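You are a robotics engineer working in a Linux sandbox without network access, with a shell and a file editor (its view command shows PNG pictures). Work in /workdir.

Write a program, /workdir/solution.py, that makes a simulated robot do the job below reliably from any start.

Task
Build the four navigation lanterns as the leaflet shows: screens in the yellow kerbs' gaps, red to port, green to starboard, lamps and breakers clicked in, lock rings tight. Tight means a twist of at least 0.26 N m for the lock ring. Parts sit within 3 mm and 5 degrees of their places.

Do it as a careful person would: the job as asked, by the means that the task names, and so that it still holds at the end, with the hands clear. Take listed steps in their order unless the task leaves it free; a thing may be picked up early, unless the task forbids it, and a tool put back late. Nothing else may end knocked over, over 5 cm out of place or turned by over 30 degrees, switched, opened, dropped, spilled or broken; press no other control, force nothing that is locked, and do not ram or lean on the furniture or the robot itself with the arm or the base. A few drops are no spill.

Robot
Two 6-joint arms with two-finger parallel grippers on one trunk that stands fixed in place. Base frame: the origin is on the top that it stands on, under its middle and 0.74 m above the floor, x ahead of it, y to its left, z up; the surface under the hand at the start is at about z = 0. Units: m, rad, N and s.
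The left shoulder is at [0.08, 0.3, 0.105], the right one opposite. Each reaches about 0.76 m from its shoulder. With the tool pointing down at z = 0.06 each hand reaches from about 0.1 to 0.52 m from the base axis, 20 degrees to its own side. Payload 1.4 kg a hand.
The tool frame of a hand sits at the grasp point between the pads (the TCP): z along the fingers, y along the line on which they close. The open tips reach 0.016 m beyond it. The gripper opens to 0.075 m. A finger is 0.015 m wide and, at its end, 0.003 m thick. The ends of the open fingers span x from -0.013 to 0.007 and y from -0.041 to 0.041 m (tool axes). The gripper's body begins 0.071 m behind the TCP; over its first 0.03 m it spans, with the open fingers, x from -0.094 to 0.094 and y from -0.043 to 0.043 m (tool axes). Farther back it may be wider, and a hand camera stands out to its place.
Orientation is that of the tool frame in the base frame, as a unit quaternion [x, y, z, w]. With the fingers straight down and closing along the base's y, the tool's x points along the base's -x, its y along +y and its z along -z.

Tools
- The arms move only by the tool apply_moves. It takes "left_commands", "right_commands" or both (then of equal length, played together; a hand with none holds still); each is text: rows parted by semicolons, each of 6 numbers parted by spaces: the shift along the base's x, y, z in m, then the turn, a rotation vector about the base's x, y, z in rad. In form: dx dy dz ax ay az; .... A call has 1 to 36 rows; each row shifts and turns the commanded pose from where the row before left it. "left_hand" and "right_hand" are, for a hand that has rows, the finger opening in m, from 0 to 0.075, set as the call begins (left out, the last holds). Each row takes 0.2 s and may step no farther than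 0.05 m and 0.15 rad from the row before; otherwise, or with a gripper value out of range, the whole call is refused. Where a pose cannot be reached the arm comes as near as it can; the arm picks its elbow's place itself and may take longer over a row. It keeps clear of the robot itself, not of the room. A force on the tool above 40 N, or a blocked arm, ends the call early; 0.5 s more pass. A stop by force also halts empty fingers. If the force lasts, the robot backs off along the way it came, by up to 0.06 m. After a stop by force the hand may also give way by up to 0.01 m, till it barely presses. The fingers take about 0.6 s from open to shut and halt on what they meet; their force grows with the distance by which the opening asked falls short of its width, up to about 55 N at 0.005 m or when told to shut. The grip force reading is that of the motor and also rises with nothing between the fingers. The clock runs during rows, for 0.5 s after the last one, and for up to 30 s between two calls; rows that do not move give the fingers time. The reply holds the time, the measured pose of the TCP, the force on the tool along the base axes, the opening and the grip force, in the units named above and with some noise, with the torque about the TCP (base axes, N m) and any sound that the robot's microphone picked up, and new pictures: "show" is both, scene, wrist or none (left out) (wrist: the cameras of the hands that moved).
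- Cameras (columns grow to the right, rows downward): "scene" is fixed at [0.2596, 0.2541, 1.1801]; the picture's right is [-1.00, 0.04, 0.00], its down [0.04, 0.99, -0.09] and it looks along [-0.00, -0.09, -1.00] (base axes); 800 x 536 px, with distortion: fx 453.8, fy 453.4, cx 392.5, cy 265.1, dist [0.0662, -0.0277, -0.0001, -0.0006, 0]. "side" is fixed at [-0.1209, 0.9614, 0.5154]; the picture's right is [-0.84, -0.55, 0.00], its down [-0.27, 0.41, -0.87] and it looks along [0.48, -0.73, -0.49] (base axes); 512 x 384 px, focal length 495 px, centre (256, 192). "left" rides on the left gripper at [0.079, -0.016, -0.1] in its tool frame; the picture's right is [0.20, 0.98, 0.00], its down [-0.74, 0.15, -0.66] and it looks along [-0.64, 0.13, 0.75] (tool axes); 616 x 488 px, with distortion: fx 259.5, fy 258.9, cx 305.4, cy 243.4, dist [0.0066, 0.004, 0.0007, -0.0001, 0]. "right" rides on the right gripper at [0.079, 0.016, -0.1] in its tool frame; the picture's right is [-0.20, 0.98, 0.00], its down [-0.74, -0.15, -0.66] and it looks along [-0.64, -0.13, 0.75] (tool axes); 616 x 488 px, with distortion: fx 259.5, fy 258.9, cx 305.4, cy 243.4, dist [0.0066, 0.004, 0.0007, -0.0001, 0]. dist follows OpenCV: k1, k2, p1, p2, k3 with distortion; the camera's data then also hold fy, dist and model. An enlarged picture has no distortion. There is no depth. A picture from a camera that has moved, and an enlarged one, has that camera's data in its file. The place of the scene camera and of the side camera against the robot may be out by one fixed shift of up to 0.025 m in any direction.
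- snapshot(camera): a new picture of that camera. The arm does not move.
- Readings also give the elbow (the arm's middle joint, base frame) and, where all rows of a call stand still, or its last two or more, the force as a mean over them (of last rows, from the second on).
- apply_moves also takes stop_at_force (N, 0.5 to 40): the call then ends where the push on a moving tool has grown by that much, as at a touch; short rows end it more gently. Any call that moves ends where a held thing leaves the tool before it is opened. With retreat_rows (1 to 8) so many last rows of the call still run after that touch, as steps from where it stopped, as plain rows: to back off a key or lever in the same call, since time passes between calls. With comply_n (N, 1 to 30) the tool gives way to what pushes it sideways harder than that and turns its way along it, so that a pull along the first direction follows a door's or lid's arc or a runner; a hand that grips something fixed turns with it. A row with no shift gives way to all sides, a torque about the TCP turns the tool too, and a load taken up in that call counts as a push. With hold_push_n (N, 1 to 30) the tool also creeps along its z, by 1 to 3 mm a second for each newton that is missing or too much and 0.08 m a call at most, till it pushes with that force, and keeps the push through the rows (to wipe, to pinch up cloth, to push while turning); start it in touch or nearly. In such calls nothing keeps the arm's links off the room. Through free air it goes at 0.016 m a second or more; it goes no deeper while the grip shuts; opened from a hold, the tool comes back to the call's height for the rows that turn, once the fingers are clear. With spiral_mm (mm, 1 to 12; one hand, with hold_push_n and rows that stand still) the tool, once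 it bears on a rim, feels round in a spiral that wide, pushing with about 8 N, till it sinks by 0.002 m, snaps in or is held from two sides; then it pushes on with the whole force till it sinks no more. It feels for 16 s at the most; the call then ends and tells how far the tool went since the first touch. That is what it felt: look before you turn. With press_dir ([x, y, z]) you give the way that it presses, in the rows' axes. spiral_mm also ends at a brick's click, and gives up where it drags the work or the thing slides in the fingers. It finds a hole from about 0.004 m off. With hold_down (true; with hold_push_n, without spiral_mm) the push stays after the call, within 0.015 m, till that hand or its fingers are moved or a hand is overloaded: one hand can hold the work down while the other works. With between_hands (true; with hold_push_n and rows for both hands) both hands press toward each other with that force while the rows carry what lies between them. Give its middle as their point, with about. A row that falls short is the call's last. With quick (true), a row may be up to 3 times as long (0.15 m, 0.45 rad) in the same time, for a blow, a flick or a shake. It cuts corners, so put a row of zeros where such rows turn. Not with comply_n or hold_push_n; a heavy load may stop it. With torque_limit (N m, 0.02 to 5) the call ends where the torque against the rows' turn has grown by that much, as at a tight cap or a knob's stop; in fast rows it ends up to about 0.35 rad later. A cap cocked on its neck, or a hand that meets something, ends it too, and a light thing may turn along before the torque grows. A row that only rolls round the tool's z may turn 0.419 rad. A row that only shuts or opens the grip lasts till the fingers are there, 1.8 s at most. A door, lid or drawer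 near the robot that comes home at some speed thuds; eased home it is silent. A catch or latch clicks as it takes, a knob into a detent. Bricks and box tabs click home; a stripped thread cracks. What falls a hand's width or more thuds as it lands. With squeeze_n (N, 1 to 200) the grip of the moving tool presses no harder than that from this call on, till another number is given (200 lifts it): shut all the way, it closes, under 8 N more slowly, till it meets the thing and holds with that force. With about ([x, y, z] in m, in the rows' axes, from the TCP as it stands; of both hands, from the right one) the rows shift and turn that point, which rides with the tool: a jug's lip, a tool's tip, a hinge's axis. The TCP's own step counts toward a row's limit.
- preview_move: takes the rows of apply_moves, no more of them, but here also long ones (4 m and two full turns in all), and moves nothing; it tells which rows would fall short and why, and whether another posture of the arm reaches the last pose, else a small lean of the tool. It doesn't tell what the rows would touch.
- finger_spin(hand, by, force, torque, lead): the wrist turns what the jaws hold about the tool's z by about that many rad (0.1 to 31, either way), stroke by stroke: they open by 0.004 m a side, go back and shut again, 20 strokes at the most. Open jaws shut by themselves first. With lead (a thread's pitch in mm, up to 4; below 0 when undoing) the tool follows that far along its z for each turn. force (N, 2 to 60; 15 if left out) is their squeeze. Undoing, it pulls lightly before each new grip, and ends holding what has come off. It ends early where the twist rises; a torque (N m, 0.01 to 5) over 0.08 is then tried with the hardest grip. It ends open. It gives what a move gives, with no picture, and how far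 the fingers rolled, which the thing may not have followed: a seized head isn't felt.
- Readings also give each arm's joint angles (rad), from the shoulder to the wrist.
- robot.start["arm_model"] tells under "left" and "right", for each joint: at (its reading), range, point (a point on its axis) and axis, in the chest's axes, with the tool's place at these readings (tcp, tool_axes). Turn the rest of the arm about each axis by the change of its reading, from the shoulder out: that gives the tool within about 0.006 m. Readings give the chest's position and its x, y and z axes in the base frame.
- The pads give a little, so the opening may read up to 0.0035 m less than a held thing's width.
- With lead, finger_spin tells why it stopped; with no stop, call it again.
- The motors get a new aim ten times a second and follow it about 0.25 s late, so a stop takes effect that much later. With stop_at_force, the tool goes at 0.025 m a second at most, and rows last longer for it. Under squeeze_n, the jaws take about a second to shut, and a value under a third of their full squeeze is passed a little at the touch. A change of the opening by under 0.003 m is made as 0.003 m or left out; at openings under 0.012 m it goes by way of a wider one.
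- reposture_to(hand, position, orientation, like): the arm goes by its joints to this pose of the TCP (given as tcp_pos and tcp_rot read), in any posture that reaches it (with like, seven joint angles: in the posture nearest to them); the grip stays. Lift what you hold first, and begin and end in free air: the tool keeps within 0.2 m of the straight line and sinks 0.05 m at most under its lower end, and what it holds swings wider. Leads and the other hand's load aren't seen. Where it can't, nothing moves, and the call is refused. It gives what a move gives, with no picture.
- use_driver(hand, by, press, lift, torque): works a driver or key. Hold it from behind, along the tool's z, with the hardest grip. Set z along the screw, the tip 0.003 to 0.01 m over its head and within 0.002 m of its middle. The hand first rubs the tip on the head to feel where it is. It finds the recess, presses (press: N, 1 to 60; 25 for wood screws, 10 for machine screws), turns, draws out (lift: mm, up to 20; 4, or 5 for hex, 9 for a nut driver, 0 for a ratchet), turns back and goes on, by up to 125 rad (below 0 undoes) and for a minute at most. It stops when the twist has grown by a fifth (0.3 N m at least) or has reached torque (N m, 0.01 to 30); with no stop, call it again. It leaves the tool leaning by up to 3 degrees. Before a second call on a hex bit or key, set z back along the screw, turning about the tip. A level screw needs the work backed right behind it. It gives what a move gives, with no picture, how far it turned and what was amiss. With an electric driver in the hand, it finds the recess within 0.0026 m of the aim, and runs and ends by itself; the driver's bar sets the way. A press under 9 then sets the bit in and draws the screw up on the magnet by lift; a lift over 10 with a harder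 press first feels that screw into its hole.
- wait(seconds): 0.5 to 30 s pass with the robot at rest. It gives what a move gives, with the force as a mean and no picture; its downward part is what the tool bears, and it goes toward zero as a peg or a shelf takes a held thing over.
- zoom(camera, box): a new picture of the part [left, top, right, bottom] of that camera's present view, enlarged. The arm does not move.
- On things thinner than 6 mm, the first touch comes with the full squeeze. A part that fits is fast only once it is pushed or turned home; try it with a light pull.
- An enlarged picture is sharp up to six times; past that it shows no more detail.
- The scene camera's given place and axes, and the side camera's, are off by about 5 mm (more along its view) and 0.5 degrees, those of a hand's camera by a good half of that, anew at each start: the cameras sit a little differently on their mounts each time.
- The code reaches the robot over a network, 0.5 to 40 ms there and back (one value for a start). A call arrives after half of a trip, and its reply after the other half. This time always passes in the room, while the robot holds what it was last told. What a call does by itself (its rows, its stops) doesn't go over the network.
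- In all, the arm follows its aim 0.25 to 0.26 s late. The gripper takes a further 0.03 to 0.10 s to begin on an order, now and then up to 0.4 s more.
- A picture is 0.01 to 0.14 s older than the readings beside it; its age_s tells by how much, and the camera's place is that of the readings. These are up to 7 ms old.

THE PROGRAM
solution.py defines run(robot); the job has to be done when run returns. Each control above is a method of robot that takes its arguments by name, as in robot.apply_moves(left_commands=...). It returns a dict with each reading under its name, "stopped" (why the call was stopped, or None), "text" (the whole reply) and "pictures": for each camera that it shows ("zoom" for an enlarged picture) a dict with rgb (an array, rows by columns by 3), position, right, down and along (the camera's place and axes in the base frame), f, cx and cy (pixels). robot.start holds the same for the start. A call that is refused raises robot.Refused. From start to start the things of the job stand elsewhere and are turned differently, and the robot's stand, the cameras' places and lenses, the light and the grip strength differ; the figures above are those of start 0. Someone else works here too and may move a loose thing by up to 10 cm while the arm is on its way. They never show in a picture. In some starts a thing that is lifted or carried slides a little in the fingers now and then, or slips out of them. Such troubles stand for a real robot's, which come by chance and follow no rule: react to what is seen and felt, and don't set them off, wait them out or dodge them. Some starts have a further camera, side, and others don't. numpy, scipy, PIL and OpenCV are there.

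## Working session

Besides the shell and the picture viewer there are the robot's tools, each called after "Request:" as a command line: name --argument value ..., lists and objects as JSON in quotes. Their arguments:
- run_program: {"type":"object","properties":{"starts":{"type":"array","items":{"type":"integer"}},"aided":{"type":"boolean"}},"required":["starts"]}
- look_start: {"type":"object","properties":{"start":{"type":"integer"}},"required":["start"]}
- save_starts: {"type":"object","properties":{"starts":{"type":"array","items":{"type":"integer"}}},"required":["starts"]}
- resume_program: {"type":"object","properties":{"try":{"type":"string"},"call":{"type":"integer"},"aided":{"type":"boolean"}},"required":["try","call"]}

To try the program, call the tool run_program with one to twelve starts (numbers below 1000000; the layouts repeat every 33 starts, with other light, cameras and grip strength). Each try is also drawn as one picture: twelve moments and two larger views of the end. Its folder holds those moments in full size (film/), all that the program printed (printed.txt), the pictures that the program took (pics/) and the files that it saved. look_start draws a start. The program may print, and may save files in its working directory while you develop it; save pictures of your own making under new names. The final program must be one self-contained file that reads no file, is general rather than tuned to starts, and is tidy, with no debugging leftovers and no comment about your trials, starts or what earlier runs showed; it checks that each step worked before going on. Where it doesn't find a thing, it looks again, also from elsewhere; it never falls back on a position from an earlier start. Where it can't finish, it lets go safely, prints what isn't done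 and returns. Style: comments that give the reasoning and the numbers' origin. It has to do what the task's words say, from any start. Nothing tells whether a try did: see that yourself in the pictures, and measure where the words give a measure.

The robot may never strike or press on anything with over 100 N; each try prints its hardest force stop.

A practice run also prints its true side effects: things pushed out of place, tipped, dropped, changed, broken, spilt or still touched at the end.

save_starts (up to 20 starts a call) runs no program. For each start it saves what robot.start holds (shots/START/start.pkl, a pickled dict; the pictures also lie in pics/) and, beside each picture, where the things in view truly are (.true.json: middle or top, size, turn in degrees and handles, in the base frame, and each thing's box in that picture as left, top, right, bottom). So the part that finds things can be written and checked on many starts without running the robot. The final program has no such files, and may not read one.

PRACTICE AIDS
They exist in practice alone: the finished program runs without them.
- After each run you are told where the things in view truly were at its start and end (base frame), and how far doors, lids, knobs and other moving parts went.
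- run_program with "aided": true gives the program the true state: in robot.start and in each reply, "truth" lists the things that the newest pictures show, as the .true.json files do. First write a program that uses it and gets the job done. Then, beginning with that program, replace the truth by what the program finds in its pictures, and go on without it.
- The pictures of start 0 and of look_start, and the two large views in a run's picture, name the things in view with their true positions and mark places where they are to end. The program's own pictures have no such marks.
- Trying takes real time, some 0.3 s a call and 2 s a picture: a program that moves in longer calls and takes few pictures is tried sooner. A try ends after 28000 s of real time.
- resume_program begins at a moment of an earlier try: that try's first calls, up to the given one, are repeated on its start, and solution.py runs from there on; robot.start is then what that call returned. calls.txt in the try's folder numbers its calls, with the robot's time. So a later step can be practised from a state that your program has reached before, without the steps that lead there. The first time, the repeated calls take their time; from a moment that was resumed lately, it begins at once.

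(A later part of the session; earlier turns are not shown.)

Request:
run_program --starts '[24,25,26,27,28,29,30,31,32,38,45,49]'

```text
start 24: the program ran to its end; ended at 2665 s after 1767 calls; force stops 0; side effects: none; picture: runs/016_start24/film.png
truly, at the start (base frame, m): wide light screen middle [0.419, 0.002, 0.018], turned 35.0 degrees; red lantern lens middle [0.303, -0.629, 0.025], turned -42.0 degrees; narrow light screen middle [0.098, 0.1, 0.018], turned 117.0 degrees; clear lantern lens middle [0.551, -0.552, 0.025], turned 77.0 degrees; medium light screen middle [0.416, -0.172, 0.018], turned 103.0 degrees; clear lantern lens middle [0.355, -0.405, 0.025], turned 119.0 degrees; wide light screen middle [0.301, 0.289, 0.018], turned -169.0 degrees; green lantern lens middle [0.432, -0.315, 0.025], turned 102.0 degrees; lantern lamp middle [0.165, 0.104, 0.009], turned 103.0 degrees; lock ring middle [0.432, 0.083, 0.007], turned -32.0 degrees; three amp blade breaker middle [0.156, -0.459, 0.022], turned -119.0 degrees; lantern lamp middle [0.493, 0.262, 0.009], turned 168.0 degrees; lock ring middle [0.449, 0.423, 0.007], turned -36.0 degrees; ten amp blade breaker middle [0.2, -0.38, 0.022], turned -119.0 degrees; lantern lamp middle [0.169, -0.184, 0.009], turned -153.0 degrees; lock ring middle [0.377, 0.251, 0.007], turned -130.0 degrees
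truly, at the end (base frame, m): wide light screen middle [0.331, -0.018, 0.054], turned -124.0 degrees; red lantern lens middle [0.303, -0.629, 0.025], turned -42.0 degrees; narrow light screen middle [0.322, -0.105, 0.054], turned -179.0 degrees; clear lantern lens middle [0.551, -0.552, 0.025], turned 77.0 degrees; medium light screen middle [0.339, -0.196, 0.054], turned -1.0 degrees; clear lantern lens middle [0.318, -0.461, 0.025], turned 118.0 degrees; wide light screen middle [0.331, -0.282, 0.054], turned 129.0 degrees; green lantern lens middle [0.432, -0.315, 0.025], turned 102.0 degrees; lantern lamp middle [0.334, -0.105, 0.047], turned 14.0 degrees; lock ring middle [0.432, 0.083, 0.007], turned -32.0 degrees; three amp blade breaker middle [0.285, -0.014, 0.034], turned -93.0 degrees; lantern lamp middle [0.334, -0.285, 0.047], turned -63.0 degrees; lock ring middle [0.449, 0.423, 0.007], turned -36.0 degrees; ten amp blade breaker middle [0.278, -0.105, 0.039], turned -90.0 degrees; lantern lamp middle [0.334, -0.195, 0.047], turned 3.0 degrees; lock ring middle [0.377, 0.251, 0.007], turned -130.0 degrees
Not done: port lens, masthead lens, stern lens, starboard lens, port lock ring, masthead lock ring, stern lock ring, starboard lock ring, port breaker.

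start 25: the program ran to its end; ended at 2491 s after 1724 calls; force stops 0; side effects: none; picture: runs/016_start25/film.png
truly, at the start (base frame, m): wide light screen middle [0.396, 0.294, 0.018], turned -82.0 degrees; red lantern lens middle [0.437, -0.256, 0.025], turned -99.0 degrees; narrow light screen middle [0.411, 0.118, 0.018], turned -158.0 degrees; clear lantern lens middle [0.179, -0.086, 0.025], turned 174.0 degrees; medium light screen middle [0.541, 0.218, 0.018], turned 82.0 degrees; clear lantern lens middle [0.051, -0.459, 0.025], turned 96.0 degrees; wide light screen middle [0.334, 0.064, 0.018], turned 43.0 degrees; green lantern lens middle [0.433, -0.38, 0.025], turned -135.0 degrees; lantern lamp middle [0.203, -0.011, 0.009], turned -108.0 degrees; lock ring middle [0.429, -0.051, 0.007], turned -37.0 degrees; three amp blade breaker middle [0.308, -0.521, 0.022], turned -103.0 degrees; lantern lamp middle [0.436, 0.059, 0.009], turned -82.0 degrees; lock ring middle [0.407, 0.204, 0.007], turned -28.0 degrees; ten amp blade breaker middle [0.329, -0.433, 0.022], turned -103.0 degrees; lantern lamp middle [0.32, 0.132, 0.009], turned -99.0 degrees; lock ring middle [0.178, 0.34, 0.007], turned 151.0 degrees
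truly, at the end (base frame, m): wide light screen middle [0.332, -0.282, 0.054], turned 123.0 degrees; red lantern lens middle [0.334, -0.015, 0.061], turned -42.0 degrees; narrow light screen middle [0.322, -0.106, 0.054], turned 178.0 degrees; clear lantern lens middle [0.334, -0.195, 0.061], turned 112.0 degrees; medium light screen middle [0.339, -0.195, 0.054], turned -1.0 degrees; clear lantern lens middle [0.334, -0.106, 0.061], turned -145.0 degrees; wide light screen middle [0.333, -0.018, 0.054], turned -125.0 degrees; green lantern lens middle [0.334, -0.285, 0.061], turned -93.0 degrees; lantern lamp middle [0.334, -0.105, 0.047], turned -42.0 degrees; lock ring middle [0.334, -0.015, 0.036], turned -80.0 degrees; three amp blade breaker middle [0.278, -0.015, 0.039], turned -91.0 degrees; lantern lamp middle [0.334, -0.285, 0.047], turned -75.0 degrees; lock ring middle [0.334, -0.195, 0.036], turned -86.0 degrees; ten amp blade breaker middle [0.327, -0.433, 0.022], turned -100.0 degrees; lantern lamp middle [0.334, -0.015, 0.047], turned 57.0 degrees; lock ring middle [0.334, -0.285, 0.036], turned -72.0 degrees
Not done: masthead breaker.

start 26: the program ran to its end; ended at 1949 s after 1291 calls; force stops 0; side effects: none; picture: runs/016_start26/film.png
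truly, at the start (base frame, m): wide light screen middle [0.198, -0.239, 0.018], turned -84.0 degrees; red lantern lens middle [0.464, -0.723, 0.025], turned 105.0 degrees; narrow light screen middle [0.306, 0.179, 0.018], turned -88.0 degrees; clear lantern lens middle [0.167, -0.402, 0.025], turned -101.0 degrees; medium light screen middle [0.455, -0.276, 0.018], turned -113.0 degrees; clear lantern lens middle [0.519, -0.56, 0.025], turned -4.0 degrees; wide light screen middle [0.102, -0.15, 0.018], turned -19.0 degrees; green lantern lens middle [0.41, -0.558, 0.025], turned 41.0 degrees; lantern lamp middle [0.221, -0.076, 0.009], turned 131.0 degrees; lock ring middle [0.334, 0.013, 0.007], turned 16.0 degrees; three amp blade breaker middle [0.141, -0.565, 0.022], turned -70.0 degrees; lantern lamp middle [0.441, -0.075, 0.009], turned 157.0 degrees; lock ring middle [0.435, -0.181, 0.007], turned -162.0 degrees; ten amp blade breaker middle [0.11, -0.481, 0.022], turned -70.0 degrees; lantern lamp middle [0.472, 0.03, 0.009], turned -88.0 degrees; lock ring middle [0.501, 0.133, 0.007], turned 56.0 degrees
truly, at the end (base frame, m): wide light screen middle [0.333, -0.118, 0.054], turned -124.0 degrees; red lantern lens middle [0.336, -0.115, 0.061], turned -150.0 degrees; narrow light screen middle [0.323, -0.204, 0.054], turned 176.0 degrees; clear lantern lens middle [0.335, -0.205, 0.061], turned -114.0 degrees; medium light screen middle [0.339, -0.296, 0.054], turned 0.0 degrees; clear lantern lens middle [0.334, -0.296, 0.061], turned 25.0 degrees; green lantern lens middle [0.334, -0.385, 0.061], turned 40.0 degrees; lantern lamp middle [0.334, -0.295, 0.047], turned -78.0 degrees; lock ring middle [0.334, -0.295, 0.036], turned -24.0 degrees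; three amp blade breaker middle [0.278, -0.385, 0.039], turned -90.0 degrees; lantern lamp middle [0.334, -0.115, 0.047], turned -77.0 degrees; lock ring middle [0.334, -0.205, 0.036], turned -172.0 degrees; ten amp blade breaker middle [0.278, -0.205, 0.039], turned 90.0 degrees; lantern lamp middle [0.334, -0.385, 0.047], turned -24.0 degrees; lock ring middle [0.501, 0.133, 0.007], turned 56.0 degrees; five amp blade breaker middle [0.278, -0.295, 0.039], turned 89.0 degrees
Not done: port lens, port lock ring.

start 27: the program ran to its end; ended at 1771 s after 1266 calls; force stops 0; side effects: none; picture: runs/016_start27/film.png
truly, at the start (base frame, m): wide light screen middle [0.14, -0.197, 0.018], turned -66.0 degrees; red lantern lens middle [0.142, -0.474, 0.025], turned -106.0 degrees; narrow light screen middle [0.174, 0.183, 0.018], turned -64.0 degrees; clear lantern lens middle [0.431, -0.119, 0.025], turned 164.0 degrees; medium light screen middle [0.471, 0.124, 0.018], turned 108.0 degrees; clear lantern lens middle [0.506, -0.452, 0.025], turned 173.0 degrees; wide light screen middle [0.269, 0.369, 0.018], turned 172.0 degrees; green lantern lens middle [0.382, -0.378, 0.025], turned -152.0 degrees; lantern lamp middle [0.483, 0.001, 0.009], turned -90.0 degrees; lock ring middle [0.372, 0.123, 0.007], turned 173.0 degrees; three amp blade breaker middle [0.265, -0.479, 0.022], turned -69.0 degrees; lantern lamp middle [0.22, -0.106, 0.009], turned -124.0 degrees; lock ring middle [0.391, 0.217, 0.007], turned 42.0 degrees; ten amp blade breaker middle [0.234, -0.394, 0.022], turned -69.0 degrees; lantern lamp middle [0.081, 0.082, 0.009], turned -34.0 degrees; lock ring middle [0.561, 0.241, 0.007], turned -165.0 degrees
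truly, at the end (base frame, m): wide light screen middle [0.14, -0.197, 0.018], turned -66.0 degrees; red lantern lens middle [0.334, 0.035, 0.061], turned 41.0 degrees; narrow light screen middle [0.322, -0.056, 0.054], turned 178.0 degrees; clear lantern lens middle [0.334, -0.055, 0.061], turned 71.0 degrees; medium light screen middle [0.339, -0.145, 0.054], turned 1.0 degrees; clear lantern lens middle [0.335, -0.145, 0.061], turned -158.0 degrees; wide light screen middle [0.332, 0.031, 0.054], turned -125.0 degrees; green lantern lens middle [0.382, -0.378, 0.025], turned -152.0 degrees; lantern lamp middle [0.483, 0.001, 0.009], turned -90.0 degrees; lock ring middle [0.334, 0.035, 0.036], turned 147.0 degrees; three amp blade breaker middle [0.278, 0.035, 0.039], turned 90.0 degrees; lantern lamp middle [0.334, -0.055, 0.047], turned -1.0 degrees; lock ring middle [0.334, -0.055, 0.036], turned 4.0 degrees; ten amp blade breaker middle [0.278, -0.055, 0.039], turned 87.0 degrees; lantern lamp middle [0.334, -0.145, 0.047], turned 13.0 degrees; lock ring middle [0.561, 0.241, 0.007], turned -165.0 degrees
Not done: starboard lamp, starboard wide screen, starboard lens, starboard lock ring, starboard breaker.

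start 28: the program ran to its end; ended at 2697 s after 1804 calls; force stops 0; side effects: none; picture: runs/016_start28/film.png
truly, at the start (base frame, m): wide light screen middle [0.409, -0.183, 0.018], turned 153.0 degrees; red lantern lens middle [0.138, -0.569, 0.025], turned -140.0 degrees; narrow light screen middle [0.38, 0.003, 0.018], turned 44.0 degrees; clear lantern lens middle [0.464, -0.521, 0.025], turned 61.0 degrees; medium light screen middle [0.058, -0.113, 0.018], turned 88.0 degrees; clear lantern lens middle [0.422, -0.406, 0.025], turned 177.0 degrees; wide light screen middle [0.157, -0.155, 0.018], turned -35.0 degrees; green lantern lens middle [0.246, -0.71, 0.025], turned -7.0 degrees; lantern lamp middle [0.219, 0.223, 0.009], turned -17.0 degrees; lock ring middle [0.469, 0.051, 0.007], turned 83.0 degrees; three amp blade breaker middle [0.232, -0.569, 0.022], turned -97.0 degrees; lantern lamp middle [0.324, 0.016, 0.009], turned -162.0 degrees; lock ring middle [0.068, 0.115, 0.007], turned -105.0 degrees; ten amp blade breaker middle [0.243, -0.48, 0.022], turned -97.0 degrees; lantern lamp middle [0.2, -0.265, 0.009], turned 120.0 degrees; lock ring middle [0.371, 0.151, 0.007], turned 136.0 degrees
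truly, at the end (base frame, m): wide light screen middle [0.331, -0.119, 0.054], turned -125.0 degrees; red lantern lens middle [0.334, -0.115, 0.061], turned -6.0 degrees; narrow light screen middle [0.38, 0.003, 0.018], turned 44.0 degrees; clear lantern lens middle [0.464, -0.521, 0.025], turned 61.0 degrees; medium light screen middle [0.34, -0.296, 0.054], turned -1.0 degrees; clear lantern lens middle [0.335, -0.295, 0.061], turned -110.0 degrees; green lantern lens middle [0.334, -0.386, 0.061], turned -8.0 degrees; lantern lamp middle [0.334, -0.115, 0.047], turned 174.0 degrees; lock ring middle [0.334, -0.385, 0.036], turned -153.0 degrees; three amp blade breaker middle [0.278, -0.385, 0.039], turned -90.0 degrees; lantern lamp middle [0.334, -0.385, 0.047], turned 83.0 degrees; lock ring middle [0.334, -0.295, 0.036], turned -39.0 degrees; ten amp blade breaker middle [0.278, -0.205, 0.039], turned -90.0 degrees; lantern lamp middle [0.334, -0.295, 0.047], turned -78.0 degrees; lock ring middle [0.371, 0.151, 0.007], turned 136.0 degrees; five amp blade breaker middle [0.278, -0.295, 0.039], turned 91.0 degrees
Not done: masthead lamp, masthead narrow screen, masthead lens, masthead lock ring.

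start 29: the program ran to its end; ended at 1891 s after 1244 calls; force stops 0; side effects: none; picture: runs/016_start29/film.png
truly, at the start (base frame, m): wide light screen middle [0.44, 0.098, 0.018], turned 63.0 degrees; red lantern lens middle [0.106, -0.059, 0.025], turned -152.0 degrees; narrow light screen middle [0.439, 0.26, 0.018], turned 180.0 degrees; clear lantern lens middle [0.127, 0.067, 0.025], turned -128.0 degrees; medium light screen middle [0.473, 0.337, 0.018], turned -137.0 degrees; clear lantern lens middle [0.403, -0.14, 0.025], turned 90.0 degrees; wide light screen middle [0.198, 0.224, 0.018], turned 29.0 degrees; green lantern lens middle [0.448, 0.002, 0.025], turned -44.0 degrees; lantern lamp middle [0.132, 0.167, 0.009], turned 107.0 degrees; lock ring middle [0.372, 0.512, 0.007], turned -24.0 degrees; three amp blade breaker middle [0.279, -0.315, 0.022], turned -122.0 degrees; lantern lamp middle [0.178, 0.324, 0.009], turned -74.0 degrees; lock ring middle [0.395, 0.389, 0.007], turned 4.0 degrees; ten amp blade breaker middle [0.327, -0.239, 0.022], turned -122.0 degrees; lantern lamp middle [0.29, 0.56, 0.009], turned -126.0 degrees; lock ring middle [0.483, 0.494, 0.007], turned -21.0 degrees
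truly, at the end (base frame, m): red lantern lens middle [0.334, 0.185, 0.061], turned -122.0 degrees; narrow light screen middle [0.323, 0.095, 0.054], turned 179.0 degrees; clear lantern lens middle [0.334, 0.095, 0.061], turned -67.0 degrees; medium light screen middle [0.339, 0.005, 0.054], turned 0.0 degrees; clear lantern lens middle [0.334, 0.005, 0.061], turned 179.0 degrees; wide light screen middle [0.332, 0.183, 0.054], turned -124.0 degrees; green lantern lens middle [0.334, -0.085, 0.061], turned -30.0 degrees; lantern lamp middle [0.334, 0.185, 0.047], turned -29.0 degrees; lock ring middle [0.334, 0.095, 0.036], turned -79.0 degrees; three amp blade breaker middle [0.278, -0.085, 0.039], turned -90.0 degrees; lantern lamp middle [0.334, 0.005, 0.047], turned -96.0 degrees; lock ring middle [0.334, 0.185, 0.036], turned -20.0 degrees; ten amp blade breaker middle [0.278, 0.095, 0.039], turned 88.0 degrees; lantern lamp middle [0.334, 0.095, 0.047], turned 71.0 degrees; lock ring middle [0.334, -0.085, 0.036], turned -108.0 degrees; five amp blade breaker middle [0.278, 0.005, 0.039], turned -88.0 degrees
All four lanterns are built.

start 30: the program ran to its end; ended at 1916 s after 1312 calls; force stops 0; side effects: none; picture: runs/016_start30/film.png
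truly, at the start (base frame, m): wide light screen middle [0.338, 0.121, 0.018], turned 13.0 degrees; red lantern lens middle [0.557, -0.584, 0.025], turned 118.0 degrees; narrow light screen middle [0.168, 0.226, 0.018], turned 128.0 degrees; clear lantern lens middle [0.177, -0.48, 0.025], turned 102.0 degrees; medium light screen middle [0.437, -0.157, 0.018], turned -133.0 degrees; clear lantern lens middle [0.433, -0.463, 0.025], turned 69.0 degrees; wide light screen middle [0.455, 0.031, 0.018], turned 56.0 degrees; green lantern lens middle [0.09, -0.529, 0.025], turned 20.0 degrees; lantern lamp middle [0.074, -0.122, 0.009], turned 41.0 degrees; lock ring middle [0.371, 0.242, 0.007], turned -137.0 degrees; three amp blade breaker middle [0.321, -0.61, 0.022], turned -92.0 degrees; lantern lamp middle [0.148, 0.008, 0.009], turned -48.0 degrees; lock ring middle [0.421, 0.105, 0.007], turned -66.0 degrees; ten amp blade breaker middle [0.324, -0.52, 0.022], turned -92.0 degrees; lantern lamp middle [0.172, -0.168, 0.009], turned -126.0 degrees; lock ring middle [0.564, 0.165, 0.007], turned -13.0 degrees
truly, at the end (base frame, m): wide light screen middle [0.333, -0.118, 0.054], turned -124.0 degrees; red lantern lens middle [0.336, -0.115, 0.061], turned -152.0 degrees; narrow light screen middle [0.323, -0.205, 0.054], turned 179.0 degrees; clear lantern lens middle [0.334, -0.295, 0.061], turned 159.0 degrees; medium light screen middle [0.339, -0.296, 0.054], turned -3.0 degrees; clear lantern lens middle [0.334, -0.206, 0.061], turned 97.0 degrees; wide light screen middle [0.332, -0.382, 0.054], turned 127.0 degrees; green lantern lens middle [0.335, -0.385, 0.061], turned 49.0 degrees; lantern lamp middle [0.334, -0.295, 0.047], turned -118.0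 degrees; lock ring middle [0.334, -0.385, 0.036], turned 59.0 degrees; three amp blade breaker middle [0.278, -0.385, 0.039], turned -91.0 degrees; lantern lamp middle [0.334, -0.205, 0.047], turned -13.0 degrees; lock ring middle [0.334, -0.295, 0.036], turned -139.0 degrees; ten amp blade breaker middle [0.278, -0.205, 0.039], turned 90.0 degrees; lantern lamp middle [0.334, -0.385, 0.047], turned 174.0 degrees; lock ring middle [0.564, 0.165, 0.007], turned -13.0 degrees
Not done: port lens, port lock ring.

start 31: the program ran to its end; ended at 1289 s after 793 calls; force stops 0; side effects: none; picture: runs/016_start31/film.png
truly, at the start (base frame, m): wide light screen middle [0.442, 0.401, 0.018], turned -59.0 degrees; red lantern lens middle [0.385, -0.425, 0.025], turned 160.0 degrees; narrow light screen middle [0.228, 0.362, 0.018], turned -156.0 degrees; clear lantern lens middle [0.188, -0.349, 0.025], turned 147.0 degrees; medium light screen middle [0.463, -0.155, 0.018], turned 178.0 degrees; clear lantern lens middle [0.114, -0.437, 0.025], turned -13.0 degrees; wide light screen middle [0.433, 0.238, 0.018], turned -101.0 degrees; green lantern lens middle [0.472, -0.343, 0.025], turned -3.0 degrees; lantern lamp middle [0.489, 0.129, 0.009], turned -162.0 degrees; lock ring middle [0.43, 0.019, 0.007], turned -78.0 degrees; three amp blade breaker middle [0.261, -0.481, 0.022], turned -88.0 degrees; lantern lamp middle [0.154, 0.124, 0.009], turned 159.0 degrees; lock ring middle [0.042, 0.113, 0.007], turned -73.0 degrees; ten amp blade breaker middle [0.259, -0.391, 0.022], turned -88.0 degrees; lantern lamp middle [0.139, -0.006, 0.009], turned 104.0 degrees; lock ring middle [0.365, 0.139, 0.007], turned -24.0 degrees
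truly, at the end (base frame, m): wide light screen middle [0.442, 0.401, 0.018], turned -59.0 degrees; red lantern lens middle [0.385, -0.425, 0.025], turned 160.0 degrees; narrow light screen middle [0.228, 0.362, 0.018], turned -156.0 degrees; clear lantern lens middle [0.188, -0.349, 0.025], turned 147.0 degrees; medium light screen middle [0.463, -0.155, 0.018], turned 178.0 degrees; clear lantern lens middle [0.114, -0.437, 0.025], turned -13.0 degrees; wide light screen middle [0.433, 0.238, 0.018], turned -101.0 degrees; green lantern lens middle [0.472, -0.343, 0.025], turned -3.0 degrees; lantern lamp middle [0.489, 0.129, 0.009], turned -162.0 degrees; lock ring middle [0.43, 0.019, 0.007], turned -78.0 degrees; three amp blade breaker middle [0.278, -0.285, 0.039], turned -90.0 degrees; lantern lamp middle [0.154, 0.124, 0.009], turned 159.0 degrees; lock ring middle [0.042, 0.113, 0.007], turned -73.0 degrees; ten amp blade breaker middle [0.278, -0.105, 0.039], turned -91.0 degrees; lantern lamp middle [0.139, -0.006, 0.009], turned 104.0 degrees; lock ring middle [0.365, 0.139, 0.007], turned -24.0 degrees
Not done: port lamp, masthead lamp, stern lamp, starboard lamp, port wide screen, masthead narrow screen, stern medium screen, starboard wide screen, port lens, masthead lens, stern lens, starboard lens, port lock ring, masthead lock ring, stern lock ring, starboard lock ring.

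start 32: the program ran to its end; ended at 2709 s after 1882 calls; force stops 0; side effects: none; picture: runs/016_start32/film.png
truly, at the start (base frame, m): wide light screen middle [0.118, 0.692, 0.018], turned -32.0 degrees; red lantern lens middle [0.411, -0.047, 0.025], turned -45.0 degrees; narrow light screen middle [0.345, 0.794, 0.018], turned 145.0 degrees; clear lantern lens middle [0.432, 0.046, 0.025], turned 117.0 degrees; medium light screen middle [0.192, 0.249, 0.018], turned 17.0 degrees; clear lantern lens middle [0.287, -0.013, 0.025], turned -57.0 degrees; wide light screen middle [0.066, 0.458, 0.018], turned -7.0 degrees; green lantern lens middle [0.455, 0.149, 0.025], turned 154.0 degrees; lantern lamp middle [0.562, 0.548, 0.009], turned 168.0 degrees; lock ring middle [0.147, 0.385, 0.007], turned 115.0 degrees; three amp blade breaker middle [0.2, -0.142, 0.022], turned -87.0 degrees; lantern lamp middle [0.465, 0.636, 0.009], turned 110.0 degrees; lock ring middle [0.467, 0.423, 0.007], turned 31.0 degrees; ten amp blade breaker middle [0.196, -0.052, 0.022], turned -87.0 degrees; lantern lamp middle [0.311, 0.498, 0.009], turned -21.0 degrees; lock ring middle [0.394, 0.551, 0.007], turned 53.0 degrees
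truly, at the end (base frame, m): wide light screen middle [0.331, 0.119, 0.054], turned 125.0 degrees; red lantern lens middle [0.334, 0.385, 0.061], turned -16.0 degrees; narrow light screen middle [0.323, 0.294, 0.054], turned -180.0 degrees; clear lantern lens middle [0.334, 0.204, 0.061], turned 147.0 degrees; medium light screen middle [0.339, 0.205, 0.054], turned 1.0 degrees; clear lantern lens middle [0.334, 0.294, 0.061], turned -13.0 degrees; wide light screen middle [0.332, 0.382, 0.054], turned -124.0 degrees; green lantern lens middle [0.334, 0.115, 0.061], turned 93.0 degrees; lantern lamp middle [0.334, 0.205, 0.047], turned 46.0 degrees; lock ring middle [0.334, 0.205, 0.04], turned 51.0 degrees; three amp blade breaker middle [0.293, 0.118, 0.04], turned 76.0 degrees; lantern lamp middle [0.334, 0.295, 0.047], turned 105.0 degrees; lock ring middle [0.334, 0.385, 0.036], turned -55.0 degrees; ten amp blade breaker middle [0.303, -0.003, 0.004], turned -47.0 degrees; lantern lamp middle [0.334, 0.385, 0.047], turned 103.0 degrees; lock ring middle [0.334, 0.295, 0.036], turned -47.0 degrees
Not done: stern lock ring, port breaker, masthead breaker, stern breaker, starboard breaker.

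start 38: the program ran to its end; ended at 1890 s after 1237 calls; force stops 0; side effects: none; picture: runs/016_start38/film.png
truly, at the start (base frame, m): wide light screen middle [0.499, 0.288, 0.018], turned -44.0 degrees; red lantern lens middle [0.321, -0.543, 0.025], turned 13.0 degrees; narrow light screen middle [0.466, -0.036, 0.018], turned -75.0 degrees; clear lantern lens middle [0.429, -0.35, 0.025], turned -12.0 degrees; medium light screen middle [0.417, -0.214, 0.018], turned 134.0 degrees; clear lantern lens middle [0.208, -0.673, 0.025], turned -20.0 degrees; wide light screen middle [0.139, 0.198, 0.018], turned -117.0 degrees; green lantern lens middle [0.437, -0.624, 0.025], turned 61.0 degrees; lantern lamp middle [0.404, -0.039, 0.009], turned -180.0 degrees; lock ring middle [0.187, -0.085, 0.007], turned -138.0 degrees; three amp blade breaker middle [0.159, -0.468, 0.022], turned -105.0 degrees; lantern lamp middle [0.09, -0.053, 0.009], turned 16.0 degrees; lock ring middle [0.426, 0.052, 0.007], turned -143.0 degrees; ten amp blade breaker middle [0.181, -0.381, 0.022], turned -105.0 degrees; lantern lamp middle [0.39, -0.098, 0.009], turned -114.0 degrees; lock ring middle [0.291, 0.227, 0.007], turned 39.0 degrees
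truly, at the end (base frame, m): wide light screen middle [0.332, -0.118, 0.054], turned -124.0 degrees; red lantern lens middle [0.333, -0.115, 0.061], turned 116.0 degrees; narrow light screen middle [0.324, -0.205, 0.054], turned 180.0 degrees; clear lantern lens middle [0.334, -0.205, 0.061], turned -15.0 degrees; medium light screen middle [0.339, -0.295, 0.054], turned -1.0 degrees; clear lantern lens middle [0.334, -0.295, 0.061], turned 54.0 degrees; wide light screen middle [0.333, -0.382, 0.054], turned 124.0 degrees; green lantern lens middle [0.334, -0.386, 0.061], turned 61.0 degrees; lantern lamp middle [0.334, -0.385, 0.047], turned 152.0 degrees; lock ring middle [0.334, -0.115, 0.036], turned 155.0 degrees; three amp blade breaker middle [0.278, -0.385, 0.039], turned -90.0 degrees; lantern lamp middle [0.334, -0.295, 0.047], turned 49.0 degrees; lock ring middle [0.334, -0.205, 0.036], turned 9.0 degrees; ten amp blade breaker middle [0.278, -0.205, 0.039], turned 91.0 degrees; lantern lamp middle [0.334, -0.115, 0.047], turned 58.0 degrees; lock ring middle [0.334, -0.385, 0.036], turned -60.0 degrees
All four lanterns are built.

start 45: the program ran to its end; ended at 2168 s after 1425 calls; force stops 0; side effects: none; picture: runs/016_start45/film.png
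truly, at the start (base frame, m): wide light screen middle [0.513, 0.631, 0.018], turned 109.0 degrees; red lantern lens middle [0.413, -0.117, 0.025], turned -132.0 degrees; narrow light screen middle [0.443, 0.307, 0.018], turned -167.0 degrees; clear lantern lens middle [0.182, 0.124, 0.025], turned -88.0 degrees; medium light screen middle [0.315, 0.701, 0.018], turned 162.0 degrees; clear lantern lens middle [0.11, 0.031, 0.025], turned -102.0 degrees; wide light screen middle [0.196, 0.333, 0.018], turned -110.0 degrees; green lantern lens middle [0.442, -0.022, 0.025], turned 32.0 degrees; lantern lamp middle [0.092, 0.459, 0.009], turned -101.0 degrees; lock ring middle [0.399, 0.546, 0.007], turned -106.0 degrees; three amp blade breaker middle [0.268, -0.202, 0.022], turned -123.0 degrees; lantern lamp middle [0.299, 0.564, 0.009], turned 119.0 degrees; lock ring middle [0.612, 0.437, 0.007], turned -63.0 degrees; ten amp blade breaker middle [0.317, -0.127, 0.022], turned -123.0 degrees; lantern lamp middle [0.201, 0.211, 0.009], turned 40.0 degrees; lock ring middle [0.49, 0.54, 0.007], turned -67.0 degrees
truly, at the end (base frame, m): wide light screen middle [0.332, 0.018, 0.054], turned 124.0 degrees; red lantern lens middle [0.334, 0.285, 0.061], turned -132.0 degrees; narrow light screen middle [0.324, 0.194, 0.054], turned 180.0 degrees; clear lantern lens middle [0.334, 0.195, 0.061], turned -27.0 degrees; medium light screen middle [0.339, 0.105, 0.054], turned 0.0 degrees; clear lantern lens middle [0.333, 0.105, 0.061], turned 138.0 degrees; wide light screen middle [0.331, 0.281, 0.054], turned -124.0 degrees; green lantern lens middle [0.335, 0.015, 0.061], turned 31.0 degrees; lantern lamp middle [0.334, 0.195, 0.047], turned 98.0 degrees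; lock ring middle [0.334, 0.285, 0.036], turned -99.0 degrees; three amp blade breaker middle [0.278, 0.015, 0.039], turned -89.0 degrees; lantern lamp middle [0.334, 0.285, 0.047], turned -92.0 degrees; lock ring middle [0.169, -0.08, 0.007], turned -173.0 degrees; ten amp blade breaker middle [0.278, 0.195, 0.039], turned 88.0 degrees; lantern lamp middle [0.334, 0.105, 0.047], turned 27.0 degrees; lock ring middle [0.334, 0.195, 0.036], turned -140.0 degrees
Not done: stern lock ring, port breaker.

start 49: the program ran to its end; ended at 2078 s after 1271 calls; force stops 0; side effects: none; picture: runs/016_start49/film.png
truly, at the start (base frame, m): wide light screen middle [0.172, 0.184, 0.018], turned 62.0 degrees; red lantern lens middle [0.6, -0.605, 0.025], turned -88.0 degrees; narrow light screen middle [0.52, 0.133, 0.018], turned 25.0 degrees; clear lantern lens middle [0.451, -0.495, 0.025], turned -114.0 degrees; medium light screen middle [0.153, 0.125, 0.018], turned -17.0 degrees; clear lantern lens middle [0.453, -0.733, 0.025], turned -117.0 degrees; wide light screen middle [0.374, 0.028, 0.018], turned 32.0 degrees; green lantern lens middle [0.43, -0.346, 0.025], turned 174.0 degrees; lantern lamp middle [0.424, -0.026, 0.009], turned 7.0 degrees; lock ring middle [0.173, -0.252, 0.007], turned 65.0 degrees; three amp blade breaker middle [0.246, -0.627, 0.022], turned -87.0 degrees; lantern lamp middle [0.442, -0.125, 0.009], turned 150.0 degrees; lock ring middle [0.497, 0.207, 0.007], turned -131.0 degrees; ten amp blade breaker middle [0.241, -0.537, 0.022], turned -87.0 degrees; lantern lamp middle [0.413, 0.148, 0.009], turned -154.0 degrees; lock ring middle [0.439, 0.331, 0.007], turned 1.0 degrees
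truly, at the end (base frame, m): wide light screen middle [0.332, -0.118, 0.054], turned -123.0 degrees; red lantern lens middle [0.335, -0.115, 0.061], turned -43.0 degrees; narrow light screen middle [0.322, -0.206, 0.054], turned -180.0 degrees; clear lantern lens middle [0.334, -0.205, 0.061], turned -99.0 degrees; medium light screen middle [0.153, 0.125, 0.018], turned -17.0 degrees; clear lantern lens middle [0.453, -0.733, 0.025], turned -117.0 degrees; wide light screen middle [0.348, -0.009, 0.018], turned -53.0 degrees; green lantern lens middle [0.43, -0.346, 0.025], turned 174.0 degrees; lantern lamp middle [0.334, -0.205, 0.047], turned -2.0 degrees; lock ring middle [0.334, -0.115, 0.036], turned -156.0 degrees; three amp blade breaker middle [0.278, -0.385, 0.039], turned -90.0 degrees; lantern lamp middle [0.145, -0.042, 0.009], turned 6.0 degrees; lock ring middle [0.497, 0.207, 0.007], turned -131.0 degrees; ten amp blade breaker middle [0.278, -0.205, 0.039], turned 87.0 degrees; lantern lamp middle [0.334, -0.115, 0.047], turned 41.0 degrees; lock ring middle [0.439, 0.331, 0.007], turned 1.0 degrees
Not done: stern lamp, starboard lamp, stern medium screen, starboard wide screen, stern lens, starboard lens, stern lock ring, starboard lock ring.
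```

```bash
cd /workdir && du -sh runs && for s in 24 25 26 27 28 29 30 31 32 38 45 49; do echo "#### $s"; grep -nE "^[a-z]|!! c[0-9]+ (stopped|heard: [^s]*$)|thud|crack" runs/016_start$s/log.txt | grep -v "^[0-9]*:bar\|Not done\|snap" | cut -c1-130 | awk -F: '{k=$0; sub(/^[0-9]+:/,"",k); if(!(k in c)){o[++n]=k; f[k]=$1}; c[k]++} END{for(i=1;i<=n;i++) print f[o[i]], "x"c[o[i]], o[i]}'; done
```

```text
3.7G	runs
#### 24
29 x1 gone: ('clear lens', array([ 0.3, -0.4,  0.0]))
207 x1 stern medium screen: the part does not go in
266 x6 port lens: the fingers came down on something at the red lens
272 x6 masthead lens: the fingers came down on something at the clear lens
278 x6 stern lens: the fingers came down on something at the clear lens
284 x6 starboard lens: the fingers came down on something at the green lens
410 x5 port breaker: the fingers came down on something at the purple breaker
416 x4 masthead breaker: the fingers came down on something at the red breaker
422 x4 stern breaker: the fingers came down on something at the orange breaker
428 x4 starboard breaker: the fingers came down on something at the purple breaker
508 x1 the right arm stopped: out of reach
543 x1 stern breaker: the part does not click in
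562 x1 starboard breaker: the part does not click in
585 x1 port breaker: the part does not click in
#### 25
259 x1 masthead lens: the part does not go in
592 x1 port breaker: the part does not go in
599 x6 masthead breaker: the fingers came down on something at the red breaker
605 x1 stern breaker: the fingers came down on something at the orange breaker
625 x1 starboard breaker: the part does not click in
630 x1 port breaker: the fingers came down on something at the purple breaker
#### 26
25 x1 port lamp: the white lamp is not where it was
59 x1 stern lamp: the white lamp is not where it was
228 x1 port lens: the right hand does not make out the bar
266 x5 port lens: the part is not to be seen
342 x4 stern lock ring: the fingers came down on something
347 x1 starboard lock ring: the fingers came down on something at the black lock ring
#### 27
95 x6 starboard lamp: no arm can bring the part there
202 x1 stern lens: the clear lens is not where it was
430 x1 port breaker: the part does not go in
484 x1 starboard breaker: the purple breaker is not where it was
541 x5 starboard breaker: no arm can bring the part there
#### 28
24 x1 port lamp: the white lamp is not where it was
36 x1 masthead lamp: the fingers came down on something at the white lamp
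69 x1 gone: ('blue narrow screen', array([ 0.4, -0.0,  0.0]))
142 x4 masthead lamp: no arm can bring the part there
163 x1 gone: ('white lamp', array([0.3, 0.0, 0.0]))
165 x1 masthead lamp: the part is not to be seen
385 x1 stern lock ring: the right arm has no free way there
#### 29
27 x1 gone: ('red breaker', array([ 0.3, -0.2,  0.0]))
102 x1 starboard lamp: the left arm stopped: out of reach
486 x1    !! c1007 stopped in row 1 (right hand): the arm was blocked (hand on something outside); the commanded pose is now the meas
487 x1 port breaker: the right arm stopped: stopped in row 1 (right hand): the arm was blocked (hand on something outside); the comma
#### 30
45 x1 masthead lamp: the right arm has no free way there
49 x1 stern lamp: the white lamp is not where it was
104 x1 stern lamp: the right arm stopped: out of reach
233 x1 gone: ('clear lens', array([ 0.4, -0.5,  0.0]))
249 x1 port lens: the right hand does not make out the bar
291 x5 port lens: the part is not to be seen
#### 31
26 x6 port lamp: the white lamp is not where it was
31 x6 masthead lamp: the white lamp is not where it was
36 x6 stern lamp: the white lamp is not where it was
41 x6 starboard lamp: the white lamp is not where it was
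172 x1 gone: ('white lamp', array([0.5, 0.1, 0.0]))
#### 32
67 x5 stern lamp: the white lamp is not where it was
164 x1 masthead narrow screen: the blue narrow screen is not where it was
399 x6 stern lock ring: the fingers came down on something
526 x1 port breaker: the part does not go in
582 x1 masthead breaker: the part does not go in
586 x1 gone: ('purple breaker', array([0.2, 0.0, 0.0]))
640 x1 stern breaker: the part does not go in
644 x1 gone: ('purple breaker', array([ 0.2, -0.2,  0.0]))
663 x6 starboard breaker: the part does not click in
665 x15 gone: ('orange breaker', array([0.1, 0.6, 0.0]))
667 x5 port breaker: no arm can bring the part there
671 x5 masthead breaker: no arm can bring the part there
679 x1 stern breaker: the fingers missed the orange breaker
704 x4 stern breaker: the orange breaker is not where it was
#### 38
79 x1 stern lamp: the white lamp is not where it was
325 x2 masthead lock ring: the fingers came down on something
#### 45
77 x1 stern lamp: the white lamp is not where it was
82 x1 starboard lamp: the white lamp is not where it was
325 x2 masthead lock ring: the fingers came down on something at the black lock ring
331 x4 stern lock ring: the fingers came down on something at the black lock ring
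465 x2 stern lock ring: the left arm has no free way there
529 x1 port breaker: the left arm stopped: out of reach
580 x1 port breaker: the fingers missed the purple breaker
583 x4 port breaker: no arm can bring the part there
#### 49
34 x1 gone: ('blue narrow screen', array([0.5, 0.1, 0.0]))
57 x2 gone: ('red breaker', array([ 0.2, -0.5,  0.0]))
90 x6 stern lamp: the white lamp is not where it was
95 x6 starboard lamp: the white lamp is not where it was
152 x2 port wide screen: the fingers missed the black wide screen
204 x1 gone: ('black wide screen', array([ 0.4, -0.8,  0.0]))
400 x1 gone: ('green lens', array([ 0.4, -0.4,  0.0]))
```

```bash
cd /workdir && sed -n '255,285p;404,420p;500,600p' runs/016_start24/log.txt | cut -c1-170
```

```text
   down -3.0 [-0.5  0.2  4.3  0.0 -0.1 -0.1] [3.1, 1.3, 5.0]
   hold #113 c587 0.87 203 [-0.1  0.0  0.0 -0.0  0.0 -0.1] [0.87, 0.87, 0.51, 0.49, 0.32, 0.3]
   sight #114 c589 0.86 409 [ 0.0 -0.1  0.1  0.0  0.0 -0.1] 
   over [-0.7  0.5  0.3 -0.1  0.2  0.0]
   down -3.0 [-0.7 -0.2  0.2 -0.0 -0.3 -0.1] [-0.1, 0.1, 0.7]
   sight #115 c598 0.84 407 [-0.5  0.0  0.2 -0.0  0.1  0.0] 
   seated #116 c599 0.9 205 [ 0.5 -0.8 -1.1  0.0 -0.8 -1.1] [0.9, 0.9]
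== port lens t=1107
   red lens 0.87 [ 295.2 -634.5   25.0] [('R', 6, 6, 42, 0.0, 8.9, 324, -20)]
   locate #117 c602 0.92 319 [ 1.0 -1.3  1.3 -0.2 -0.4 -0.0] 
   at grip [-1.6  6.7 24.3 -0.4 -0.3  0.0]
port lens: the fingers came down on something at the red lens
   survey #118 c616 scene 20 20 []
== masthead lens t=1124
   clear lens 0.97 [ 310.4 -465.8   25.0] [('R', 0, 0, 42, 0.0, 7.7, 324, -110)]
   locate #119 c620 0.85 318 [-0.1 -1.0  0.7 -0.2 -0.3 -0.0] 
   at grip [-1.7  6.0 22.8 -0.1 -0.8 -0.5]
masthead lens: the fingers came down on something at the clear lens
   survey #120 c634 scene 20 20 []
== stern lens t=1154
   clear lens 0.97 [ 310.0 -465.2   25.0] [('R', 0, 0, 42, 0.0, 7.4, 325, -200)]
   locate #121 c638 0.87 319 [ 0.7 -0.7  0.8 -0.2 -0.4 -0.0] 
   at grip [ 2.5 -0.0  5.6 -0.6 -0.6  0.1]
stern lens: the fingers came down on something at the clear lens
   survey #122 c653 scene 20 20 []
== starboard lens t=1187
   green lens 0.94 [ 423.1 -319.8   25.0] [('R', 6, 6, 42, 0.0, 6.8, 325, -290)]
   locate #123 c657 0.94 320 [ 0.7 -0.2  0.4 -0.2 -0.3  0.0] 
   at grip [-2.3  7.8 23.9  0.2 -0.8 -0.2]
starboard lens: the fingers came down on something at the green lens
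   survey #124 c671 scene 20 20 []
starboard lens: the fingers came down on something at the green lens
   survey #164 c1037 scene 20 20 []
== port breaker t=1872
   purple breaker 0.89 [ 169.3 -425.2   22.0] [('R', 0, 0, 8, 0.0, 8.5, 268, -20)]
   locate #165 c1041 0.81 96 [ 2.8 -0.2  0.9  0.1 -0.1 -0.8] 
   at grip [-6.3  5.6 23.2 -0.6 -0.4 -0.4]
port breaker: the fingers came down on something at the purple breaker
   survey #166 c1055 scene 20 20 []
== masthead breaker t=1901
   red breaker 0.87 [ 191.2 -386.0   22.0] [('R', 0, 0, 8, 0.0, 8.1, 268, -110)]
   locate #167 c1059 0.71 94 [ 2.0  0.1  1.0 -0.0 -0.2 -0.8] 
   at grip [-5.5  5.4 23.1 -0.5 -0.1 -0.4]
masthead breaker: the fingers came down on something at the red breaker
   survey #168 c1073 scene 20 20 []
== stern breaker t=1931
   orange breaker 0.82 [ 125.9 -504.1   22.0] [('R', 0, 0, 20, 0.0, 8.1, 269, -200)]
   locate #169 c1077 0.92 93 [ 0.8 -0.5 -0.9  0.2  0.1  0.8] 
starboard breaker: the fingers came down on something at the purple breaker
   survey #196 c1331 scene 20 20 []
== port breaker t=2370
   purple breaker 0.85 [ 147.5 -464.6   22.0] [('R', 33, 33, 20, 0.0, 12.0, 268, -20)]
   locate #197 c1335 0.86 94 [-0.3 -0.7 -0.9 -0.0 -0.1  2.4] 
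   at grip [-5.4  8.1 24.3  0.1 -0.5 -0.8]
port breaker: the fingers came down on something at the purple breaker
   !! c1338 right hand out of reach, approached as far as the arm can: row 5 (row 5: joint 4 at its end (1 is at the shoulder); short by 0.007 m and 0.0 rad)
the right arm stopped: out of reach
   survey #198 c1349 scene 20 20 []
== masthead breaker t=2399
   red breaker 0.87 [ 191.2 -386.0   22.0] [('R', 8, 8, 20, 0.0, 13.3, 268, -110)]
   locate #199 c1353 0.84 93 [-0.2  0.2 -1.3  0.2  0.1  0.9] 
   at grip [-1.0  1.1 -0.0  0.1  0.1  0.1]
   gripped 19.3 of 20.0 35.7
   hold #200 c1360 0.88 43 [-3.1 -0.1  3.5 -0.3  5.6 -0.4] [0.88, 0.69, 0.57, 0.56, 0.76, 0.57]
   sight #201 c1362 0.93 512 [ 0.1 -0.6 -0.6  0.0  0.2 -0.1] 
   over [ 0.2  0.0  0.6 -0.0  0.2  0.1]
   down -3.0 [-0.1  0.2 -1.6  0.1 -0.1 -0.1] [-0.6, -0.9, -0.4]
   sight #202 c1371 0.93 529 [-0.3 -0.6  0.5 -0.1  0.0 -0.1] 
   seated #203 c1372 0.6 93 [-0.5  0.1 -0.5  0.1  1.5 -2.6] [0.6, 0.57]
   press 12 [-0.9  0.4 -0.8  0.1  0.4  0.1] [-1.0, -0.5, 8.8]
   press 16 [ 0.1  0.1 -1.5  0.2  0.6 -0.2] [2.1, 0.8, 14.6]
   !! c1378 heard: snap
   press 20 [-0.2  0.8 -2.9  0.3  0.7 -0.2] [2.8, 1.8, 17.1]
== stern breaker t=2453
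   orange breaker 0.82 [ 125.9 -504.1   22.0] [('R', 20, 20, 8, 0.0, 10.0, 269, -200)]
   locate #204 c1383 0.69 93 [-0.6 -1.8 -0.4 -0.2 -0.1 -0.6] 
   at grip [-1.5  0.8  1.0 -0.1  0.6 -0.1]
   gripped 7.0 of 8.0 43.9
   hold #205 c1390 0.75 55 [ 0.2  0.4 -0.1 -0.7  0.0  0.1] [0.39, 0.39, 0.75, 0.31, 0.44, 0.43]
   sight #206 c1392 0.88 258 [ 0.4 -1.8 -0.4 -0.3  0.1 -0.1] 
   over [-0.7 -0.1  2.0 -0.2 -0.1 -0.1]
   down -3.0 [-0.6 -0.7 -0.5 -0.2  0.1 -0.1] [0.8, 2.3, 2.1]
   sight #207 c1401 0.86 249 [-0.1  0.2  0.6 -0.1  0.0 -0.0] 
   seated #208 c1402 0.82 93 [-0.2 -0.5 -0.1 -0.4 -0.1 -1.5] [0.72, 0.82]
   press 12 [ 0.2 -1.4  0.4 -0.5  0.2  0.0] [1.4, 4.8, 9.0]
   press 16 [ 0.0 -2.2 -0.1 -1.3  0.3  0.4] [1.2, 1.9, 11.6]
   press 20 [-0.3 -2.6 -0.6 -1.9  0.6  0.7] [-2.2, 1.0, 12.5]
   press 24 [ 0.2 -1.9 -1.2 -2.0  0.2  0.8] [0.8, 4.7, 16.3]
   press 28 [ 0.1 -2.0 -1.7 -2.3  0.2  1.2] [0.1, 5.3, 18.4]
   press 32 [-0.8 -2.4 -2.7 -2.5  0.4  1.3] [0.2, 6.0, 21.6]
   press 36 [-1.1 -3.0 -3.3 -2.8  0.6  1.4] [0.2, 7.7, 23.0]
stern breaker: the part does not click in
== starboard breaker t=2503
   purple breaker 0.89 [ 169.3 -425.2   22.0] [('R', 33, 33, 8, 0.0, 10.4, 269, -290)]
   locate #209 c1418 0.71 77 [-3.3 -0.9 -1.6 -0.2 -0.2  1.6] 
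   at grip [-2.8  0.4  1.6  0.0  0.7 -0.3]
   gripped 7.3 of 8.0 40.7
   hold #210 c1426 0.83 52 [ 1.1 -0.6 -0.8 -1.1  2.7  2.3] [0.83, 0.75, 0.84, 0.52, 0.7, 0.36]
   sight #211 c1428 0.85 265 [-0.1 -0.1  0.3 -0.2 -0.1 -0.0] 
   over [ 0.1  0.3  0.3 -0.3 -0.1 -0.0]
   down -3.0 [-0.1  0.5 -0.6 -0.2  0.0 -0.1] [0.8, -0.4, 2.7]
   sight #212 c1436 0.87 274 [ 0.2  0.2  0.4  0.1 -0.0  0.1] 
   seated #213 c1437 0.83 93 [-0.1 -0.4 -1.3 -0.4 -1.2  1.2] [0.83, 0.83]
   press 12 [-0.9  2.1  0.8  0.8  0.1 -0.6] [0.1, -1.2, 7.2]
   press 16 [-1.1  1.6  0.3  1.4  0.5 -0.8] [1.2, -1.9, 9.3]
   press 20 [-0.9  2.0 -0.2  1.6  0.6 -0.8] [-0.1, -2.1, 10.8]
   press 24 [-0.7  2.1 -0.7  2.1  0.7 -1.3] [-0.5, -3.6, 13.1]
   press 28 [-0.5  2.2 -1.1  2.4  0.6 -1.7] [1.7, -5.4, 16.6]
   press 32 [-0.8  2.2 -1.9  2.8  0.9 -1.9] [4.7, -5.1, 18.0]
   press 36 [-1.6  3.3 -2.7  3.3  1.3 -2.0] [2.6, -6.8, 18.4]
starboard breaker: the part does not click in
== port breaker t=2553
   purple breaker 0.85 [ 147.5 -464.6   22.0] [('R', 24, 24, 20, 0.0, 13.6, 268, -20)]
   locate #214 c1453 0.76 93 [-5.9  4.3 -0.3  0.1  0.1  2.8] 
   at grip [-1.6  3.0  0.9  0.4  0.2  0.3]
   gripped 19.0 of 20.0 36.7
   hold #215 c1460 0.79 53 [-0.1  0.4 -0.4  0.7  4.2  0.5] [0.79, 0.77, 0.37, 0.7, 0.65, 0.69]
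   sight #216 c1462 0.84 343 [ 1.2 -1.1 -0.5  0.0  0.1 -0.2] 
   over [ 0.1  0.9  1.9  0.3  0.0 -0.1]
   down -3.0 [ 0.2 -0.3  6.2  0.2 -0.1 -0.2] [0.0, 2.8, 7.4]
   hold #217 c1469 0.79 60 [-0.2  0.0 -2.9 -0.1 22.3  1.4] [0.69, 0.69, 0.68, 0.77, 0.68, 0.79]
   sight #218 c1471 0.77 312 [ 0.8  0.1 -0.1  0.1 -0.1 -0.1] 
   over [-0.4 -0.6 -0.6 -0.1 -0.0 -0.2]
   down -3.0 [-0.1 -1.2  0.1  0.0 -0.0 -0.2] [-1.5, 1.6, 2.5]
   sight #219 c1480 0.75 312 [-0.0  0.2  0.2 -0.0  0.0  0.1] 
   seated #220 c1481 0.21 93 [  0.4  -1.1   0.2  -6.5   0.0 -13.9] [0.21, 0.17]
   press 12 [ -2.9 -12.7 -19.3  -3.4   1.2  -0.2] [-3.2, -2.8, 4.3]
   press 16 [ -0.0 -14.5 -20.1  -4.1   0.0  -0.6] [-0.2, 0.9, 7.6]
   press 20 [ -8.9 -26.3 -38.4  -7.8   2.9   0.3] [-1.8, 3.7, 5.0]
   press 24 [ -9.6 -26.5 -39.4  -7.6   3.0   0.1] [-3.1, 0.2, 11.0]
   press 28 [-10.6 -26.1 -40.3  -8.1   2.8   0.3] [-2.9, -0.4, 11.9]
   press 32 [-11.6 -26.2 -41.4  -8.5   2.1   0.5] [-3.6, -0.4, 15.9]
   press 36 [-12.2 -26.5 -42.5  -8.8   1.7   0.7] [-6.5, 1.4, 19.3]
port breaker: the part does not click in
== stern breaker t=2619
   sight #221 c1496 0.9 301 [ 0.6 -1.7 -0.3 -0.3  0.2 -0.1] 
   press 12 [ 0.5  0.2  0.7 -0.6  0.0  0.0] [-1.4, 1.5, 9.8]
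   press 16 [ 0.1 -0.8  0.2 -1.7  0.2  0.4] [0.9, 3.1, 11.7]
   press 20 [ 0.3 -0.9 -0.3 -1.8  0.2  0.5] [0.3, 4.9, 13.8]
   press 24 [ 0.3 -0.5 -0.7 -1.8  0.0  0.6] [0.0, 5.0, 16.0]
   press 28 [ 0.3 -0.0 -1.1 -1.9  0.1  0.8] [-0.1, 5.5, 19.0]
   !! c1506 heard: snap
   press 32 [-0.6 -0.0 -3.3 -2.1  0.2  1.1] [0.1, 8.9, 20.1]
== starboard breaker t=2640
   sight #222 c1511 0.92 280 [-0.1 -0.6  0.6 -0.2 -0.1 -0.1] 
Not done: port lens, masthead lens, stern lens, starboard lens, port lock ring, masthead lock ring, stern lock ring, starboard lock ring, port breaker.
```

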